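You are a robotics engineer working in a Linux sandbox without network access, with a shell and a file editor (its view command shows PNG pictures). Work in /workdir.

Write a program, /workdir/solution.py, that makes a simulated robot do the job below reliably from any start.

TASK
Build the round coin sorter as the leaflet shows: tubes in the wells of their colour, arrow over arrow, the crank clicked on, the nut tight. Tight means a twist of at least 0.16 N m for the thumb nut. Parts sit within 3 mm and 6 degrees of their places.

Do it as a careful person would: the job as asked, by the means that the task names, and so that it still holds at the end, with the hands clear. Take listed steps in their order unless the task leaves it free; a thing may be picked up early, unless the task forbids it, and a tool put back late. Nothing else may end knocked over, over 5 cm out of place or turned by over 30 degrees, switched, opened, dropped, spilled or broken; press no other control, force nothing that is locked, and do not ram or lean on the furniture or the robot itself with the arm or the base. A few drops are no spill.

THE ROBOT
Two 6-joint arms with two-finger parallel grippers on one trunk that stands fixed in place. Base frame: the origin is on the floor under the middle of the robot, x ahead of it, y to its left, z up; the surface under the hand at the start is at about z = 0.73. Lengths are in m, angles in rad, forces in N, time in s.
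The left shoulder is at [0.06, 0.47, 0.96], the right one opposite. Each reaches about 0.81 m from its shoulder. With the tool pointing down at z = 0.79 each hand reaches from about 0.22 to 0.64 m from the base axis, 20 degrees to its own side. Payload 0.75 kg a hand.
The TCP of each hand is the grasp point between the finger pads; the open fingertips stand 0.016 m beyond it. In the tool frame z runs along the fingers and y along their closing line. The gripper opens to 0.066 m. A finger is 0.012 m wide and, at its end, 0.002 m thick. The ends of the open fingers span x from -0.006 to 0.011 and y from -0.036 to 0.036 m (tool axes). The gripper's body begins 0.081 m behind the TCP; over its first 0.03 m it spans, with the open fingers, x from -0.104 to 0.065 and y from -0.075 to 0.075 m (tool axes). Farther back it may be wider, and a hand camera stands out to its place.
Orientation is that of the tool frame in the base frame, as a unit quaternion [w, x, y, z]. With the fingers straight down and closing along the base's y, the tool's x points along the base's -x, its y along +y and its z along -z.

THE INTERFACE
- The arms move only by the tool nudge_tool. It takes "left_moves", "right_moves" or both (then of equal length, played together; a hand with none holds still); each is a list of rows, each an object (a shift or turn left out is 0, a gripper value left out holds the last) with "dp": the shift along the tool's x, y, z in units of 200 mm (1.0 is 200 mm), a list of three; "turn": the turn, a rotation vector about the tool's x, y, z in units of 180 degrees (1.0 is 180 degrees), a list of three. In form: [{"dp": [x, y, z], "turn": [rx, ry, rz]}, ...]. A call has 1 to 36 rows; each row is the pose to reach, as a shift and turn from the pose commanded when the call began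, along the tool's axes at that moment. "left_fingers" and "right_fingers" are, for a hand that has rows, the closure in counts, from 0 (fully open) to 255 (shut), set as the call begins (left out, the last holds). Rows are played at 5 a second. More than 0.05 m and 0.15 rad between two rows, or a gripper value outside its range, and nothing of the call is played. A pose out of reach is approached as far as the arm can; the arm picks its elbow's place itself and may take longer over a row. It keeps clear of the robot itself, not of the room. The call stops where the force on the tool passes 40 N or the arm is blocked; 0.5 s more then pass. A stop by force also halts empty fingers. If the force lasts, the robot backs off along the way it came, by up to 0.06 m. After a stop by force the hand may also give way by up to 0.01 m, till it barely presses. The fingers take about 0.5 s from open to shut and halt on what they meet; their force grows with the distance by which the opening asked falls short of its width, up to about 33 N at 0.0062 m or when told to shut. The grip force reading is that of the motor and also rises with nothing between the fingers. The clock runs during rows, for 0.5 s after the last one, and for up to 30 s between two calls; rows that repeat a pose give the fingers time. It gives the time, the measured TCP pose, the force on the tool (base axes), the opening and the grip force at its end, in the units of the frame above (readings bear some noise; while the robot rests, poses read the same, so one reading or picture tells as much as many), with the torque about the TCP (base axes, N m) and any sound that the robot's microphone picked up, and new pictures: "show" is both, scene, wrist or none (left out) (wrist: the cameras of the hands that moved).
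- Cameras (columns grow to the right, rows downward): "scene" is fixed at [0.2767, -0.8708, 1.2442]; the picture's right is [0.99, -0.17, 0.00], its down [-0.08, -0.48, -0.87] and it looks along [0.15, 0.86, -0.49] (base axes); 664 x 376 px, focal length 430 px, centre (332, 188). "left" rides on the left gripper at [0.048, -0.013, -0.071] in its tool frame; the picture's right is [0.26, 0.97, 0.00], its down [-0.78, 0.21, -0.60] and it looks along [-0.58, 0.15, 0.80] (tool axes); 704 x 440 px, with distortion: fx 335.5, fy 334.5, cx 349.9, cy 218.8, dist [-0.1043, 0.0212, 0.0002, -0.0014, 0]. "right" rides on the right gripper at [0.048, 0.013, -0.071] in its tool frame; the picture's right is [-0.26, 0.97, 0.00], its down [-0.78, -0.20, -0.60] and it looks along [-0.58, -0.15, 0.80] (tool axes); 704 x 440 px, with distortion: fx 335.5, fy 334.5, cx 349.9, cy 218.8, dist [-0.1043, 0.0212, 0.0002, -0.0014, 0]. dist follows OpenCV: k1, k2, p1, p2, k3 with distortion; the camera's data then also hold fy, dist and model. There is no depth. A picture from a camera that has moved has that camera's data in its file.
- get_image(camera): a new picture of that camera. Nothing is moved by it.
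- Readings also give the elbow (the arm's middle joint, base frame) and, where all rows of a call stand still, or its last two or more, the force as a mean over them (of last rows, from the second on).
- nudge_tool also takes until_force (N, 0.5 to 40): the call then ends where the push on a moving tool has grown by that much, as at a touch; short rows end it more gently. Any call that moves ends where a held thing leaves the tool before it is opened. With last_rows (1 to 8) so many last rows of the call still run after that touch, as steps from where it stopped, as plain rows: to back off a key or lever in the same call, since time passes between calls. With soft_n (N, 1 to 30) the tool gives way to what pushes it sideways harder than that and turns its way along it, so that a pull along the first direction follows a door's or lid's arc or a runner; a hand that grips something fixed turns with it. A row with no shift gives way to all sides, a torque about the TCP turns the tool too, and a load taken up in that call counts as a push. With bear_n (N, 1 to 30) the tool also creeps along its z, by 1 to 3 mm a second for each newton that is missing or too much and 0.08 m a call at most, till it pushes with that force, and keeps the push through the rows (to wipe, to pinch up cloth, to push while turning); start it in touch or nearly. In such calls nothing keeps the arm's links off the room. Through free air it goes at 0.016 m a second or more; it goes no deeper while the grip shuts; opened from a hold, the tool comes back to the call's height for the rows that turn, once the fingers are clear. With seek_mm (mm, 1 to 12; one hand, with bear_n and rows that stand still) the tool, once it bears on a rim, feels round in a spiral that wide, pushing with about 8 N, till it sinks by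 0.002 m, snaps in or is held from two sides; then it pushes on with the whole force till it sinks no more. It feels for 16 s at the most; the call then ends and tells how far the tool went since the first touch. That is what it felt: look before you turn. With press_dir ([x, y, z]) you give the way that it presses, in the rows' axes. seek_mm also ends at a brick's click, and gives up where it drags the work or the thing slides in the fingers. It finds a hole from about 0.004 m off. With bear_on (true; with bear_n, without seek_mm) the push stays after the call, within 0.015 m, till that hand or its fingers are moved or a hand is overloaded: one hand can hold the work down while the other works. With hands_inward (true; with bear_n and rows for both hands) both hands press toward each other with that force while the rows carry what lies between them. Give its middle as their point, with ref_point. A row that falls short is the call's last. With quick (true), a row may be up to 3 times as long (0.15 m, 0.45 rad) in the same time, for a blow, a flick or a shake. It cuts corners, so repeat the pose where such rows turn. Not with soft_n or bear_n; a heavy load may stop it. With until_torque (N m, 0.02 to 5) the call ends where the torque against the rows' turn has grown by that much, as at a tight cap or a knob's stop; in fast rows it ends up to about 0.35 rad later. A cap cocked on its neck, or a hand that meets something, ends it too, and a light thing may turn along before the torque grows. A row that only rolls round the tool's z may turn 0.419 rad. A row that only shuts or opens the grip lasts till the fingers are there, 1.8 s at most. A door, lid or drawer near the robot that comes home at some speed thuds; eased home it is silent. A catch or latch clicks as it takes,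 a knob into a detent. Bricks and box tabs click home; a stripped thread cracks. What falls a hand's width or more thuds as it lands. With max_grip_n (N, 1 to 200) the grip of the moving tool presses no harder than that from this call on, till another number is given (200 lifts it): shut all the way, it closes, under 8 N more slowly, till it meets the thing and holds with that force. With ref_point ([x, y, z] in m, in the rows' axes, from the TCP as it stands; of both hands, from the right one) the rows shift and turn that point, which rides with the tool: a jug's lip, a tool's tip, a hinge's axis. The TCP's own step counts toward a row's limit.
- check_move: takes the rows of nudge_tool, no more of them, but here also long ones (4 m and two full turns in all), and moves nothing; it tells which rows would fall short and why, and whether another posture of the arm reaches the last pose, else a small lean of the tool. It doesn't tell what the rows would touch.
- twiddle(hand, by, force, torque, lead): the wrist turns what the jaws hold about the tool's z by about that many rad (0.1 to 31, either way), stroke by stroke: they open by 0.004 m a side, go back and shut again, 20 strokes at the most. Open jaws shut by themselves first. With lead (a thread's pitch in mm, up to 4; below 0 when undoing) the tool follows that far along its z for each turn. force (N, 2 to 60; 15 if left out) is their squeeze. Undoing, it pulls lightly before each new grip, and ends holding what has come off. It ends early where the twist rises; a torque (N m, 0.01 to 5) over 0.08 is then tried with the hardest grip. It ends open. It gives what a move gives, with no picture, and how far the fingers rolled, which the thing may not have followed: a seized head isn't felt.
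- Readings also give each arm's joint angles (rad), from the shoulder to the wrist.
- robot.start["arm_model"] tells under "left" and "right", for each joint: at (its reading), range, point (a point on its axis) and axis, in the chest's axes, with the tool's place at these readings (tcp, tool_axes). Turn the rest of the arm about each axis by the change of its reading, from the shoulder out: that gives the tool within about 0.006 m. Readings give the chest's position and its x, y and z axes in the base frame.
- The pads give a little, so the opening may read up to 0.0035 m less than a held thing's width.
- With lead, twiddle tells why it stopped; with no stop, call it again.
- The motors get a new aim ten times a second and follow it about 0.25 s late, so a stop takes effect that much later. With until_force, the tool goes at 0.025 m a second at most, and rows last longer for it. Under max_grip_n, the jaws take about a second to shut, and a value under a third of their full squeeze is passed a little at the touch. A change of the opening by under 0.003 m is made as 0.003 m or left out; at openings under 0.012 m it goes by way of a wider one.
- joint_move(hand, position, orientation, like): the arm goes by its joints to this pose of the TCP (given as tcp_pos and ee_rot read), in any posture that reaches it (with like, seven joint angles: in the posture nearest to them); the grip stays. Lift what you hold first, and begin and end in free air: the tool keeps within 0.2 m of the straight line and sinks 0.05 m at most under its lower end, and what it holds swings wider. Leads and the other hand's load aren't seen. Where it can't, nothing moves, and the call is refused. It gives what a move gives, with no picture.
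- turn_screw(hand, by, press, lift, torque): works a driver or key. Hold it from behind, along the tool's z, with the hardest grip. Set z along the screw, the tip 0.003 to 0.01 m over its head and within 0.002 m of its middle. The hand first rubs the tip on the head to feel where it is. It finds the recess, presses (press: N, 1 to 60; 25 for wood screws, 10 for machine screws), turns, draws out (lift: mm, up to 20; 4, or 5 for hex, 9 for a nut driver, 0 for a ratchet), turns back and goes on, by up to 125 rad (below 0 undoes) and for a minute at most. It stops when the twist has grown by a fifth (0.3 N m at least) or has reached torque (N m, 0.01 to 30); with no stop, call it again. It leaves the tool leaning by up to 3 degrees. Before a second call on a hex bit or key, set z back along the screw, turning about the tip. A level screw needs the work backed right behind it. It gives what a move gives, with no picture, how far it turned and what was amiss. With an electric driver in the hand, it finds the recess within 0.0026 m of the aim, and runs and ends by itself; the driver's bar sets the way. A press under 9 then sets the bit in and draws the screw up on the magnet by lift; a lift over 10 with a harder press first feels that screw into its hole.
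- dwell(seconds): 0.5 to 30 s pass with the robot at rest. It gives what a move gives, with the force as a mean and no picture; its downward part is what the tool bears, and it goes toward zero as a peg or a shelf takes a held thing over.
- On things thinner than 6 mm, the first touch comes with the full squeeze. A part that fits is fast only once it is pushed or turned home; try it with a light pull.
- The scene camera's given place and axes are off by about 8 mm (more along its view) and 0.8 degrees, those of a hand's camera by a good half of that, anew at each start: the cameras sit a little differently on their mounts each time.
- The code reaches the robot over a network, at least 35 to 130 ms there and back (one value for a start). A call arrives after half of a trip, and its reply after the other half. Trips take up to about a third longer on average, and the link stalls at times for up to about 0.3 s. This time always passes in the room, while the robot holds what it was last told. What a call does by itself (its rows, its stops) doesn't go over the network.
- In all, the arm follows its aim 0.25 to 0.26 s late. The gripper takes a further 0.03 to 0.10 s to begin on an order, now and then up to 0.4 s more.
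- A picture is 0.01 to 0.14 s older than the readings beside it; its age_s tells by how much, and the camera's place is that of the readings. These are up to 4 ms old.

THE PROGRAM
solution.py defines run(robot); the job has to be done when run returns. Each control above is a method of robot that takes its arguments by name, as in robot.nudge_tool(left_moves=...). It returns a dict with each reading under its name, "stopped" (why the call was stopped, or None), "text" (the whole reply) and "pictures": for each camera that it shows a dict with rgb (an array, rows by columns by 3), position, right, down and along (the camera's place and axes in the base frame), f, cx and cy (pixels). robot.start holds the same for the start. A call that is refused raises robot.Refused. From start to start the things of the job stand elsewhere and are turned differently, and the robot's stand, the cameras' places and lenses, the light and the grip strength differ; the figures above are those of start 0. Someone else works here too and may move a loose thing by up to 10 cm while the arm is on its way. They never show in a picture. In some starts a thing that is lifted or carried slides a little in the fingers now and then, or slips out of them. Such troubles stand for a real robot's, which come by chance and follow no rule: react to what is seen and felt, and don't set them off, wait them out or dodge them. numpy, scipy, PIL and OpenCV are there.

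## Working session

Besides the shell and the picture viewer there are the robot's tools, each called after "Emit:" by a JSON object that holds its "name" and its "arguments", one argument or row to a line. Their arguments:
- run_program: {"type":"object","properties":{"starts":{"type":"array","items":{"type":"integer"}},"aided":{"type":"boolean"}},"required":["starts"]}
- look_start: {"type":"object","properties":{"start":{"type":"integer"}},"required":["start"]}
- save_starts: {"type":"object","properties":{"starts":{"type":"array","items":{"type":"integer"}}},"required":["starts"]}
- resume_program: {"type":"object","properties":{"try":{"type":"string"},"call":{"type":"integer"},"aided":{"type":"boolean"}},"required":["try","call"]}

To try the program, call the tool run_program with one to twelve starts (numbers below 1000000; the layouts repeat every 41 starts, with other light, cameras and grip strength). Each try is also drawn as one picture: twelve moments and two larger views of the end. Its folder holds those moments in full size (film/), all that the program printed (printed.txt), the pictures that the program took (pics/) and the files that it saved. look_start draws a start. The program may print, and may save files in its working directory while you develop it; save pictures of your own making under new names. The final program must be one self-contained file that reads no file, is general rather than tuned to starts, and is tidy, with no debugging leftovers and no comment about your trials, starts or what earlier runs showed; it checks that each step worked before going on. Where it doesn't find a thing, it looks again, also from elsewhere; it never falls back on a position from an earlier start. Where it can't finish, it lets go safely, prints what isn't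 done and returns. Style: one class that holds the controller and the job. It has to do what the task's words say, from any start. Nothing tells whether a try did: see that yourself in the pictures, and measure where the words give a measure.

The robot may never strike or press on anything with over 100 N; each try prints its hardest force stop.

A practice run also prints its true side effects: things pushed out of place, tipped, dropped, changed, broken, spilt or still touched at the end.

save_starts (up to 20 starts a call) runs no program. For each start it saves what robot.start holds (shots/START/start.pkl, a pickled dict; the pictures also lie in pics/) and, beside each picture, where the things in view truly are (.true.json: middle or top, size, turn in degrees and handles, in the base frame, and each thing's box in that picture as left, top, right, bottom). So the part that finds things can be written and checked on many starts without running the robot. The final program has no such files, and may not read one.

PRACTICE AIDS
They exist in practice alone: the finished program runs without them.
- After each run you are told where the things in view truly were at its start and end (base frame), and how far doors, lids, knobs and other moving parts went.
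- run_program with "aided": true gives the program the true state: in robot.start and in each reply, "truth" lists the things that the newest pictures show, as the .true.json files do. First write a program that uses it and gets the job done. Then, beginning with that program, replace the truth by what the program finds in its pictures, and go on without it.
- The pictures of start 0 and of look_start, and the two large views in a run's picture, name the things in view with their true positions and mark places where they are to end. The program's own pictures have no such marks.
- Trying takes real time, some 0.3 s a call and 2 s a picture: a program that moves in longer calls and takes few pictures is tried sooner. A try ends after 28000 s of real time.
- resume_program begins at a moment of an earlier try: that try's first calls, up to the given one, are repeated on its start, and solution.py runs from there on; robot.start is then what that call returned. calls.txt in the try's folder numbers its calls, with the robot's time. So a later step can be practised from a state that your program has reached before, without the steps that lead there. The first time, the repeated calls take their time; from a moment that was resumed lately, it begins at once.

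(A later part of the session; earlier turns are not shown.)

```bash
cd /workdir && sed -n 1,290p src/d_job.py
```

```text
# ---------------------------------------------------------------- the controller and the job

BASE_TOP = 0.752              # defines the height of the program's own frame
TRAY_FLOOR = BASE_TOP - 18 * MM
PAD = np.array([1.5, 0, 10]) * MM          # the middle of a grip, in tool axes
WIDE_OPEN = 0.066

# The hand's swing from its natural heading, its tilt and lean (degrees), the camera's distance.
FIRST_VIEWS = ((50, 0, 0, 0.24), (0, 28, 0, 0.22), (-50, 0, 0, 0.24), (0, 0, 0, 0.21))
CLOSE_VIEWS = ((15, 8, 18, 0.19), (70, 0, 0, 0.17), (0, 32, 0, 0.16), (-70, 0, 0, 0.17),
               (-15, 8, -18, 0.19))
# Where to look for the base, and for parts (mirrored for the right arm).
BASE_AIMS = ((0.45, 0), (0.45, 0.13), (0.45, -0.13), (0.56, 0), (0.34, 0))
PART_AIMS = ((0.40, 0.26), (0.54, 0.26), (0.40, 0.42), (0.54, 0.42), (0.30, 0.34), (0.42, 0.12),
             (0.42, 0.56), (0.62, 0.34), (0.58, 0.12), (0.56, 0.56), (0.28, 0.14), (0.28, 0.52))


class CoinSorterBuilder:
    """Controls both arms and builds the sorter. A step that can't be done raises RuntimeError."""

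    def __init__(self, robot):
        self.robot = robot
        self.arms = [make_arm(side, robot.start) for side in ('right', 'left')]
        self.poses = {}          # where each thing was last seen
        self.built = ['base']    # what belongs to the sorter so far
        self.base_views = []     # what the arms are calibrated from
        self.base_stand = 0      # counts the places where the base has stood
        self.note(robot.start)

    # ------------------------------------------------------------ moving

    def note(self, reading):
        self.reading = reading
        for arm in self.arms:
            w, *xyz = reading[arm.side + '_ee_rot']
            pose = frame(reading[arm.side + '_tcp_pos'], Rotation.from_quat([*xyz, w]).as_matrix())
            angles = np.array(reading[arm.side + '_joint angles'])[JOINTS]
            arm.joints = solve_joints(arm, forward, pose, angles)
            arm.opening = reading[arm.side + '_opening']

    def tool(self, arm):
        return true_forward(arm, arm.joints)[0]

    def relax(self, arm):
        """Command the pose that the arm is in: it stops pressing, and its command is known."""
        joints, reading = arm.joints, self.reading
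        self.note(self.robot.joint_move(hand=arm.side, position=reading[arm.side + '_tcp_pos'],
                                        orientation=reading[arm.side + '_ee_rot'],
                                        like=reading[arm.side + '_joint angles']))
        arm.command = joints

    def play(self, arm, commands, opening=None):
        """Send joint commands as rows; tells whether all of them were played."""
        rows, last = [], arm.command
        for command in commands:
            step = step_between(forward(arm, last)[0], forward(arm, command)[0])
            count = int(max(np.linalg.norm(step[:3]) / 0.045, np.linalg.norm(step[3:]) / 0.135)) + 1
            rows += list(np.linspace(last, command, count + 1)[1:])
            last = command
        for first in range(0, len(rows), 36):
            chunk, origin = rows[first:first + 36], inverse(forward(arm, arm.command)[0])
            steps = [step_between(np.eye(4), origin @ forward(arm, row)[0]) for row in chunk]
            call = {arm.side + '_moves': [{'dp': (s[:3] / 0.2).tolist(),
                                           'turn': (s[3:] / np.pi).tolist()} for s in steps]}
            if opening is not None:
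                call[arm.side + '_fingers'] = round(float(np.clip(1 - opening / WIDE_OPEN, 0, 1)) * 255)
            self.note(self.robot.nudge_tool(**call))
            arm.command = chunk[-1]
            if self.reading['stopped']:
                self.relax(arm)
                return False
        return True

    def follow(self, arm, path, free=True, opening=None):
        """Follow a joint path with leading commands; in free air, learn what lead it takes."""
        path, commands = np.vstack([arm.joints, path]), []
        for i, joints in enumerate(path):
            ahead = path[min(i + 3, len(path) - 1)] - path[max(i - 1, 0)]
            arm.direction = np.where(np.abs(ahead) > 0.002, np.sign(ahead), arm.direction)
            commands.append(joints + lead(arm, joints, arm.direction))
        done = self.play(arm, commands + commands[-1:], opening)
        if done and free:
            miss = 0.25 * np.clip(path[-1] - arm.joints, -0.008, 0.008)
            arm.friction += [miss * (arm.direction > 0), miss * (arm.direction < 0)]
        return done

    def glide(self, arm, goals, speed, free=True, opening=None):
        """Take the tool along straight lines through the goal poses."""
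        start, joints, path = self.tool(arm), arm.joints, []
        for goal in goals:
            step = step_between(start, goal)
            count = int(max(np.linalg.norm(step[:3]) / (0.2 * speed),
                            np.linalg.norm(step[3:]) / 0.1)) + 1
            for share in np.arange(1, count + 1) / count:
                pose = moved(start, step * (share - 0.1 * np.sin(2 * np.pi * share)))
                joints = solve_joints(arm, true_forward, within_reach(arm, pose), joints)
                path.append(joints)
            start = goal
        return self.follow(arm, path, free, opening)

    def travel(self, arm, goal, opening=None):
        """Go to the goal by way of a height at which hand and load clear everything."""
        start = self.tool(arm)
        hang = 20 * MM + (SHAPES[arm.held].grips[0][0][2] if arm.held else 0)
        tops = [pose[2, 3] + form.height for form, pose in self.things(without=[arm.held])]
        height = max([TRAY_FLOOR + 0.092, *tops]) + hang + 12 * MM
        route = [raised(pose, height - pose[2, 3]) for pose in (start, goal) if pose[2, 3] < height]
        if not self.glide(arm, route + [goal], 0.16, opening=opening):
            raise RuntimeError(f'the {arm.side} arm was stopped on its way')

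    def settle(self, arm, goal, point, tolerance):
        """Correct the command until the tool's `point` is over where the goal has it."""
        for _ in range(8):
            tool = self.tool(arm)
            miss, twist = carry(goal, point) - carry(tool, point), step_between(tool, goal)[3:]
            if np.linalg.norm(miss[:2]) > 5 * MM or np.linalg.norm(twist[:2]) > 1.3 * DEG:
                self.glide(arm, [goal], 0.04)
            elif np.linalg.norm(miss[:2]) > tolerance or abs(twist[2]) > 0.6 * DEG:
                self.play(arm, [arm.command + 0.75 * fine_step(arm, point, np.r_[miss, twist])] * 2)
            else:
                break

    def lower(self, arm, goal, point, stride, sway=0.0):
        """Go straight down by strides until the tool's `point` is as low as the goal has it.

        Where it is held up, it feels about by up to `sway`. Returns the height that lacks.
        """
        def lacking():
            return (carry(self.tool(arm), point) - carry(goal, point))[2]

        def command(depth):
            return solve_joints(arm, true_forward, within_reach(arm, raised(top, -depth), limit=0.594),
                                arm.command)

        taut = arm.command.copy()
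        taut[1] = (arm.joints + lead(arm, arm.joints, SINKING))[1]
        top, whole, depth = true_forward(arm, taut)[0], lacking(), 0.0
        while lacking() > 1.2 * MM:
            step = min(lacking(), stride)
            depths = np.linspace(depth, depth + step, int(step / (4 * MM)) + 2)
            if not self.play(arm, [command(d) for d in [*depths[1:], depths[-1]]]):
                break
            depth, before = depths[-1], lacking()
            if depth - (whole - before) > 4.5 * MM:
                if before < 3 * MM or not sway:
                    break
                middle = command(whole - before + 4.5 * MM)
                spiral = [polar(sway * min(i / 12, 1), 45 * i) for i in [*range(1, 21), 0, 0]]
                self.play(arm, [middle + fine_step(arm, point, [x, y, 0, 0, 0, 0]) for x, y in spiral])
                depth = whole - before + 4.5 * MM
                if before - lacking() < 2 * MM:
                    break
        return lacking()

    def press(self, arm, force):
        """Push straight down with this force."""
        give = true_forward(arm, arm.joints)[1][2] / STIFFNESS
        resting = arm.joints + lead(arm, arm.joints, SINKING)
        self.play(arm, [resting - give * force * share for share in (0.25, 0.5, 0.75, 1, 1, 1)])

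    def set_fingers(self, arm, opening):
        self.play(arm, [arm.command] * 3, opening)

    def park(self, arm):
        spot = arm.shoulder * [1, 0.85, 0] + [0.27, 0, 1.0]
        if np.linalg.norm(self.tool(arm)[:3, 3] - spot) > 0.04:
            self.travel(arm, frame(spot, pointing_down(heading(arm, spot), 0)), WIDE_OPEN)

    def take_turn(self, arm):
        """Get the other arm out of this one's way."""
        self.park(self.arms[arm is self.arms[0]])

    def nearer_arm(self, point):
        return min(self.arms, key=lambda arm: np.linalg.norm(point - arm.shoulder))

    # ------------------------------------------------------------ looking

    def things(self, names=None, without=()):
        return [(SHAPES[name], self.poses[name]) for name in (self.poses if names is None else names)
                if name not in without]

    def look(self, arm):
        picture = self.robot.get_image(camera=arm.side)['pictures'][arm.side]
        joints = solve_joints(arm, forward, camera_pose(picture) @ inverse(arm.mount), arm.joints)
        view = make_view(picture, true_forward(arm, joints)[0], true_mount(arm), arm.opening,
                         arm.gains, 4 if arm.calibrated else 14)
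        view.arm, view.joints = arm, joints
        return view

    def look_at(self, arm, target, distance, swing=0, tilt=0, lean=0):
        """Go where the camera has the target between the open fingers, and take a picture."""
        axes = pointing_down(heading(arm, target) + swing * DEG, tilt * DEG, lean * DEG)
        eye = arm.mount[:3, 3]
        sight = np.array([10, 0, 16]) * MM - eye
        pose = frame(target - axes @ (eye + distance * sight / np.linalg.norm(sight)), axes)
        self.travel(arm, within_reach(arm, pose, np.asarray(target)), WIDE_OPEN)
        return self.look(arm)

    def spot(self, view, name, centre, radius, any_yaw=False):
        """The pose of the named loose part if it shows within `radius` of the centre."""
        form = SHAPES[name]
        others = [(f, pose) for f, pose in self.things(without=[name])]
        yaws = np.arange(-30, 31, 5) * DEG + (yaw_of(self.poses[name]) if name in self.poses else 0)
        if any_yaw:
            yaws = np.arange(-0.5, 0.5, 7.5 * DEG / max(form.period, 1)) * form.period
        spread = np.r_[5 * MM, 5 * MM, 1.5 * MM, 0.003, 0.003, 0.2]
        for found in sightings(view, form, np.r_[centre[:2], TRAY_FLOOR], radius, yaws, spread,
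                               count=6 if name in PILLARS else 3):
            position = found.pose[:3, 3]
            rivals = [Record(painted=form.painted, colour=SHAPES[tube].colour)
                      for tube in TUBES if name in TUBES and tube != name]
            if (found.share > 0.62 and found.seen > 35 + 65 * (found.whole < 0.45) and found.colour > 0.35
                    and -7 * MM < position[2] - TRAY_FLOOR < 4 * MM
                    and all(colour_match(view, r, found.pose[None]) < found.colour for r in rivals)
                    and all(np.linalg.norm((position - p[:3, 3])[:2]) > 15 * MM for _, p in others)):
                return upright(position, yaw_of(found.pose) if form.period else 0)
        return None

    def survey(self, arm, names):
        """Look over the arm's side of the table until the named parts are found."""
        for x, y in PART_AIMS:
            if all(name in self.poses for name in names):
                return
            self.take_turn(arm)
            aim = np.array([x, y * np.sign(arm.shoulder[1]), TRAY_FLOOR])
            view = self.look_at(arm, aim, 0.33)
            for name in names:
                if name not in self.poses:
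                    pose = self.spot(view, name, aim, 0.21)
                    if pose is not None:
                        self.poses[name] = pose

    def search(self, name):
        """Look for a part that is not where it was: first near there, then all over the table."""
        last = self.poses.pop(name)[:2, 3]
        aims = [(x, y * side) for x, y in PART_AIMS for side in (-1, 1)]
        for aim in [last, *sorted(aims, key=lambda aim: np.linalg.norm(aim - last))]:
            aim = np.r_[aim, TRAY_FLOOR]
            arm = self.nearer_arm(aim)
            self.take_turn(arm)
            pose = self.spot(self.look_at(arm, aim, 0.3), name, aim, 0.13, any_yaw=True)
            if pose is not None:
                self.poses[name] = pose
                return
        raise RuntimeError(f'the {name} was not found')

    # ------------------------------------------------------------ calibration

    def sight_base(self, view, centre, radius, yaws):
        """Find the bare base in a view whose camera pose is only roughly known, and keep it."""
        spread = np.r_[[0.02] * 3, 0.08, 0.08, 0.2]
        for height in (0, 0.02, -0.02):
            for found in sightings(view, SHAPES['base'], centre + UP * height, radius, yaws, spread):
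                if found.share > 0.4:
                    found = fit(view, [(SHAPES['base'], found.pose)], spread)
                if found.share > 0.7 and found.seen > 250:
                    self.base_views.append(Record(arm=view.arm, joints=view.joints, stand=self.base_stand,
                                                  base=inverse(view.camera) @ found.pose))
                    return found.pose
        return None

    def solve_calibration(self):
        """Find the arms' errors that make all views of the base agree; returns the worst misfit."""
        stands = sorted({view.stand for view in self.base_views})

        def seen_base(view, calibration):
            return (true_forward(view.arm, view.joints, calibration)[0]
                    @ true_mount(view.arm, calibration) @ view.base)

        def misfits(x):
            rows = []
            for view in self.base_views:
                bx, by, yaw = x[38:].reshape(-1, 3)[stands.index(view.stand)]
                seen = seen_base(view, x[:19] if view.arm is self.arms[0] else x[19:38])
                rows.append(step_between(upright((bx, by, BASE_TOP), yaw), seen))
            return np.array(rows) / np.r_[[0.2 * MM] * 3, [0.06 * DEG] * 3]

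        guess = [arm.calibration for arm in self.arms]
        for stand in stands:
            view = next(view for view in self.base_views if view.stand == stand)
            pose = seen_base(view, view.arm.calibration)
            guess.append([*pose[:2, 3], yaw_of(pose)])
        x = least_squares(lambda x: np.r_[misfits(x).ravel(), x[:38] / np.tile(CALIBRATION_SPREAD, 2)],
                          np.concatenate(guess), method='lm', x_scale=0.01).x
        self.arms[0].calibration, self.arms[1].calibration = x[:19], x[19:38]
        self.poses['base'] = upright((*x[-3:-1], BASE_TOP), x[-1])
        return np.abs(misfits(x)).max()
```

```bash
cd /workdir && sed -n 290,545p src/d_job.py; ls runs
```

```text
    def find_base(self, arm):
        known = [self.poses['base'][:2, 3]] if 'base' in self.poses else []
        for yaws in (np.arange(-30, 31, 5), np.arange(-180, 180, 5)):
            for aim in [*known, *BASE_AIMS]:
                aim = np.r_[aim, BASE_TOP]
                view = self.look_at(arm, aim, 0.3, tilt=5)
                pose = self.sight_base(view, aim, 0.15, yaws * DEG)
                if pose is not None:
                    grey = np.median(sample(view.image, pixels(view, carry(
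                        inverse(view.camera) @ pose, SHAPES['base'].painted))), axis=0)
                    gains = arm.gains * SHAPES['base'].colour / grey
                    arm.gains = gains / gains.mean()
                    return
        raise RuntimeError('the base was not found')

    def calibrate(self, arm, views):
        """Look at the base from several sides and calibrate the arm from that."""
        self.take_turn(arm)
        self.find_base(arm)
        for swing, tilt, lean, distance in views:
            if self.solve_calibration() > 6:
                self.base_stand += 1
                self.base_views[-1].stand = self.base_stand
                self.solve_calibration()
            base = self.poses['base']
            view = self.look_at(arm, base[:3, 3], distance, swing, tilt, lean)
            yaws = yaw_of(base) + np.arange(-8, 9, 2) * DEG
            if self.sight_base(view, base[:3, 3], 0.035, yaws) is None:
                self.base_stand += 1
                self.find_base(arm)
        self.solve_calibration()
        arm.calibrated = True

    # ------------------------------------------------------------ gripping

    def plan_grip(self, arm, name, goal):
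        """The tool's pose in the part's axes that best suits both where it is and its goal."""
        form = SHAPES[name]
        options = [(frame(point, pointing_down(yaw, tilt * DEG)) @ frame(-PAD), yaw, tilt)
                   for point, yaw in form.grips for tilt in range(0, 41, 4)]
        grips = np.array([option[0] for option in options])
        cost = np.array([float(option[2]) for option in options])
        for pose, play in ((self.poses[name], 12 * MM), (goal, 4 * MM)):
            tools = pose @ grips
            swing = [wrap(yaw_of(pose) + yaw - heading(arm, pose[:3, 3])) for _, yaw, _ in options]
            cost += 5 * np.square(swing) + 1000 * (np.abs(swing) > 130 * DEG)
            excess = np.array([stretch(arm, raised(tool, 20 * MM)) for tool in tools]) - REACH
            cost += 10 * np.maximum(excess / MM + 4, 0)
            points = (hand_points(form.width + play) @ tools[:, :3, :3].transpose(0, 2, 1)
                      + tools[:, None, :3, 3])
            near = [(f, at) for f, at in self.things(without=[name])
                    if np.linalg.norm(at[:2, 3] - pose[:2, 3]) < 0.2]
            gap = clearance(points, near) / MM
            cost += 2 * np.maximum(4 - gap, 0) + 12 * np.maximum(1 - gap, 0)
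        return grips[cost.argmin()]

    def grasp(self, arm, name, tool):
        """Come down on the part with the tool at this pose and shut the fingers on it."""
        form = SHAPES[name]
        above = max(self.poses[name][2, 3] + form.solids[0].high - carry(tool, PAD)[2], 0) + 16 * MM
        self.glide(arm, [raised(tool, above)], 0.08, opening=min(form.width + 12 * MM, WIDE_OPEN))
        self.settle(arm, raised(tool, above), PAD, 1.5 * MM)
        if self.lower(arm, tool, PAD, 15 * MM) > 4 * MM:
            return False
        self.settle(arm, tool, PAD, 1 * MM)
        self.set_fingers(arm, 0)
        return -5 * MM < arm.opening - form.width < 3 * MM

    def release(self, arm, name):
        """Open the fingers a little and draw them up off the part."""
        self.set_fingers(arm, SHAPES[name].width + 5 * MM)
        arm.held = None
        self.glide(arm, [raised(self.tool(arm), 35 * MM)], 0.05)

    # ------------------------------------------------------------ the base

    def working_spot(self):
        """Where on the free table between the parts the base is best for both arms."""
        base = self.poses['base'][:3, 3]
        discs = np.array([[*carry(pose, [*solid.centre, 0])[:2], solid.radius]
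                          for form, pose in self.things(without=['base']) for solid in form.solids])
        x = min(base[0], (discs[:, 0] - discs[:, 2]).min() + 0.095)
        on_left = discs[:, 1] > base[1]
        most = max(base[1], (discs[:, 1] - discs[:, 2])[on_left].min(initial=1) - 0.13)
        least = min(base[1], (discs[:, 1] + discs[:, 2])[~on_left].max(initial=-1) + 0.125)
        right = self.arms[0].shoulder
        plumb = right[1] + np.sqrt(0.556 ** 2 - (x - right[0]) ** 2)
        y = min(plumb, most) if plumb > least else np.clip(0.01 - plumb, least, most)
        return upright((x, y, BASE_TOP))

    def pull_base(self):
        """Pinch the web between two wells and slide the base to where both arms reach it."""
        goal = self.working_spot()
        for _ in range(3):
            base = self.poses['base']
            if np.linalg.norm(goal[:2, 3] - base[:2, 3]) < 12 * MM:
                return
            arm = self.nearer_arm(base[:3, 3])
            self.take_turn(arm)
            self.check_sorter(self.look_at(arm, base[:3, 3], 0.2), base[:3, 3])
            base = self.poses['base']
            grip = self.plan_grip(arm, 'base', goal)
            self.travel(arm, raised(base @ grip, 0.04))
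            if self.grasp(arm, 'base', base @ grip):
                start, lag = self.tool(arm), np.zeros(6)
                for share in (0.25, 0.5, 0.75, 1, 1):
                    target = moved(start, share * step_between(start, goal @ grip))
                    self.glide(arm, [moved(target, lag)], 0.04, free=False)
                    lag[:2] = np.clip(lag + step_between(self.tool(arm), target), -0.025, 0.025)[:2]
                self.relax(arm)
                base = self.tool(arm) @ inverse(grip)
                self.poses['base'] = upright((*base[:2, 3], BASE_TOP), yaw_of(base))
            self.release(arm, 'base')
            self.base_stand += 1
            self.find_base(arm)
            self.solve_calibration()

    # ------------------------------------------------------------ assembling

    def seat_of(self, name):
        anchor = 'gauge plate' if 'gauge plate' in self.built else 'base'
        return self.poses[anchor] @ inverse(SHAPES[anchor].seat) @ SHAPES[name].seat

    def check_sorter(self, view, pivot, others=()):
        """Bring the sorter's pose up to date from a view, most exactly at the pivot."""
        spread = np.r_[2 * MM, 2 * MM, 0.7 * MM, 0.002, 0.002, 0.02]
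        covered = TUBES if len(self.built) > len(TUBES) + len(PILLARS) else ()
        found = fit(view, self.things(self.built, covered), spread, [*others, *self.things(covered)],
                    pivot=pivot)
        if found.seen > 60 and found.share > 0.6:
            shift = upright(pivot + found.step[:3], found.step[5]) @ frame(-pivot)
            for name in self.built:
                self.poses[name] = shift @ self.poses[name]
        return found

    def check_grip(self, view):
        """Measure how the held part sits in the fingers."""
        arm, form = view.arm, SHAPES[view.arm.held]
        local = Record(**{**vars(view), 'camera': inverse(view.tool) @ view.camera})
        spread = np.r_[3 * MM, 1 * MM, 3 * MM, 2 * DEG, 5 * DEG, 3 * DEG]
        found = fit(local, [(form, arm.grip)], spread, reaches=(10, 7, 5, 3, 2, 2), pivot=PAD)
        if found.share > 0.55:
            arm.grip = found.pose
        return found

    def pick(self, arm, name):
        """Look at the part from close by, take it and lift it."""
        form, pose = SHAPES[name], self.poses[name]
        tool = pose @ self.plan_grip(arm, name, self.seat_of(name))
        self.travel(arm, tool @ frame(UP * -(0.035 + form.height - form.grips[0][0][2])), WIDE_OPEN)
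        pose = self.spot(self.look(arm), name, pose[:3, 3], 12 * MM)
        if pose is None:
            self.search(name)
            return False
        self.poses[name] = pose
        if not self.grasp(arm, name, pose @ self.plan_grip(arm, name, self.seat_of(name))):
            self.release(arm, name)
            return False
        arm.held, arm.grip = name, inverse(self.tool(arm)) @ pose
        self.glide(arm, [raised(self.tool(arm), 20 * MM)], 0.03, free=False)
        return True

    def insert(self, arm, name):
        """Bring the held part over its place, aim it by the camera and lower it home."""
        form = SHAPES[name]

        def tool_at(height):
            return raised(self.seat_of(name), height) @ inverse(arm.grip)

        for _ in range(4):
            self.travel(arm, tool_at(form.entry + 10 * MM))
            view = self.look(arm)
            self.check_grip(view)
            mouth = self.seat_of(name)[:3, 3] + UP * form.entry
            self.check_sorter(view, mouth, [(form, view.tool @ arm.grip)])
            foot = arm.grip[:3, 3]
            self.glide(arm, [tool_at(form.entry + 4 * MM)], 0.03)
            self.settle(arm, tool_at(form.entry + 3 * MM), foot, 0.6 * MM)
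            if self.lower(arm, tool_at(0), foot, 6 * MM, 2.5 * MM) < max(form.entry - 7 * MM, 2.5 * MM):
                self.poses[name] = self.tool(arm) @ arm.grip
                return True
            self.glide(arm, [tool_at(form.entry + 10 * MM)], 0.03, free=False)
        raise RuntimeError(f'the {name} does not go into its place')

    def click_on(self, arm):
        for force in (10, 18, 26):
            self.press(arm, force)
            print(self.reading['text'], list(self.reading), (self.tool(arm) @ arm.grip)[2, 3] - self.seat_of('crank')[2, 3])
            if 'click' in self.reading['text']:
                break

    def screw_on(self, arm):
        for _ in range(4):
            self.note(self.robot.twiddle(hand=arm.side, by=20, force=20, torque=0.25, lead=1))
            print(self.reading['text'], list(self.reading), (self.tool(arm) @ arm.grip)[2, 3] - self.seat_of('thumb nut')[2, 3])
            self.look(arm)
            if self.reading['stopped']:
                break
        self.relax(arm)

    def inspect(self, arm, name):
        """Look at the sorter and tell whether the part sits in its place."""
        form, place = SHAPES[name], self.seat_of(name)
        top = place[:3, 3] + UP * form.height
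        view = self.look_at(arm, (top + self.poses['base'][:3, 3]) / 2, 0.22)
        self.check_sorter(view, top, [(form, place)])
        place, sorter = self.seat_of(name), self.things(self.built)
        spread = np.r_[1 * MM, 1 * MM, 4 * MM, 1 * DEG, 1 * DEG, 5 * DEG]
        fits = [fit(view, [(form, raised(place, height))], spread, sorter)
                for height in np.arange(0, form.entry + 4 * MM, 4 * MM)]
        found = max(fits, key=lambda f: f.share)
        self.poses[name] = found.pose
        return found.share > 0.5 and np.linalg.norm(found.pose[:3, 3] - place[:3, 3]) < 2 * MM

    def mount(self, name):
        for _ in range(3):
            for arm in self.arms[::-1]:
                self.survey(arm, [name])
            if name not in self.poses:
                break
            arm = self.nearer_arm(self.poses[name][:3, 3])
            self.take_turn(arm)
            if self.pick(arm, name):
                self.insert(arm, name)
                if name == 'crank':
                    self.click_on(arm)
                if name == 'thumb nut':
                    self.screw_on(arm)
                self.release(arm, name)
                if self.inspect(arm, name):
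                    self.built.append(name)
                    return
        raise RuntimeError(f'the {name} could not be put in')

    def prepare(self):
        right, left = self.arms
        for arm in self.arms:
            self.relax(arm)
        for arm in self.arms:
            self.calibrate(arm, FIRST_VIEWS)
        self.survey(left, [*TUBES, *PILLARS, 'coin wheel'])
        self.survey(right, ['gauge plate', 'hopper ring', 'crank', 'collar', 'thumb nut'])
        pillars = sorted((self.poses.pop(name) for name in PILLARS if name in self.poses),
                         key=lambda pose: np.linalg.norm(pose[:3, 3] - left.shoulder))
        self.poses.update(zip(PILLARS, pillars))
        self.pull_base()
        for arm in self.arms:
            self.calibrate(arm, CLOSE_VIEWS)

    def build(self):
        self.prepare()
        for name in PARTS:
            self.mount(name)
002_start1
003_start0
004_start0
005_start0
006_start0
007_start0
008_start0
009_start0
010_start0
011_start0
012_start0
013_start0
```

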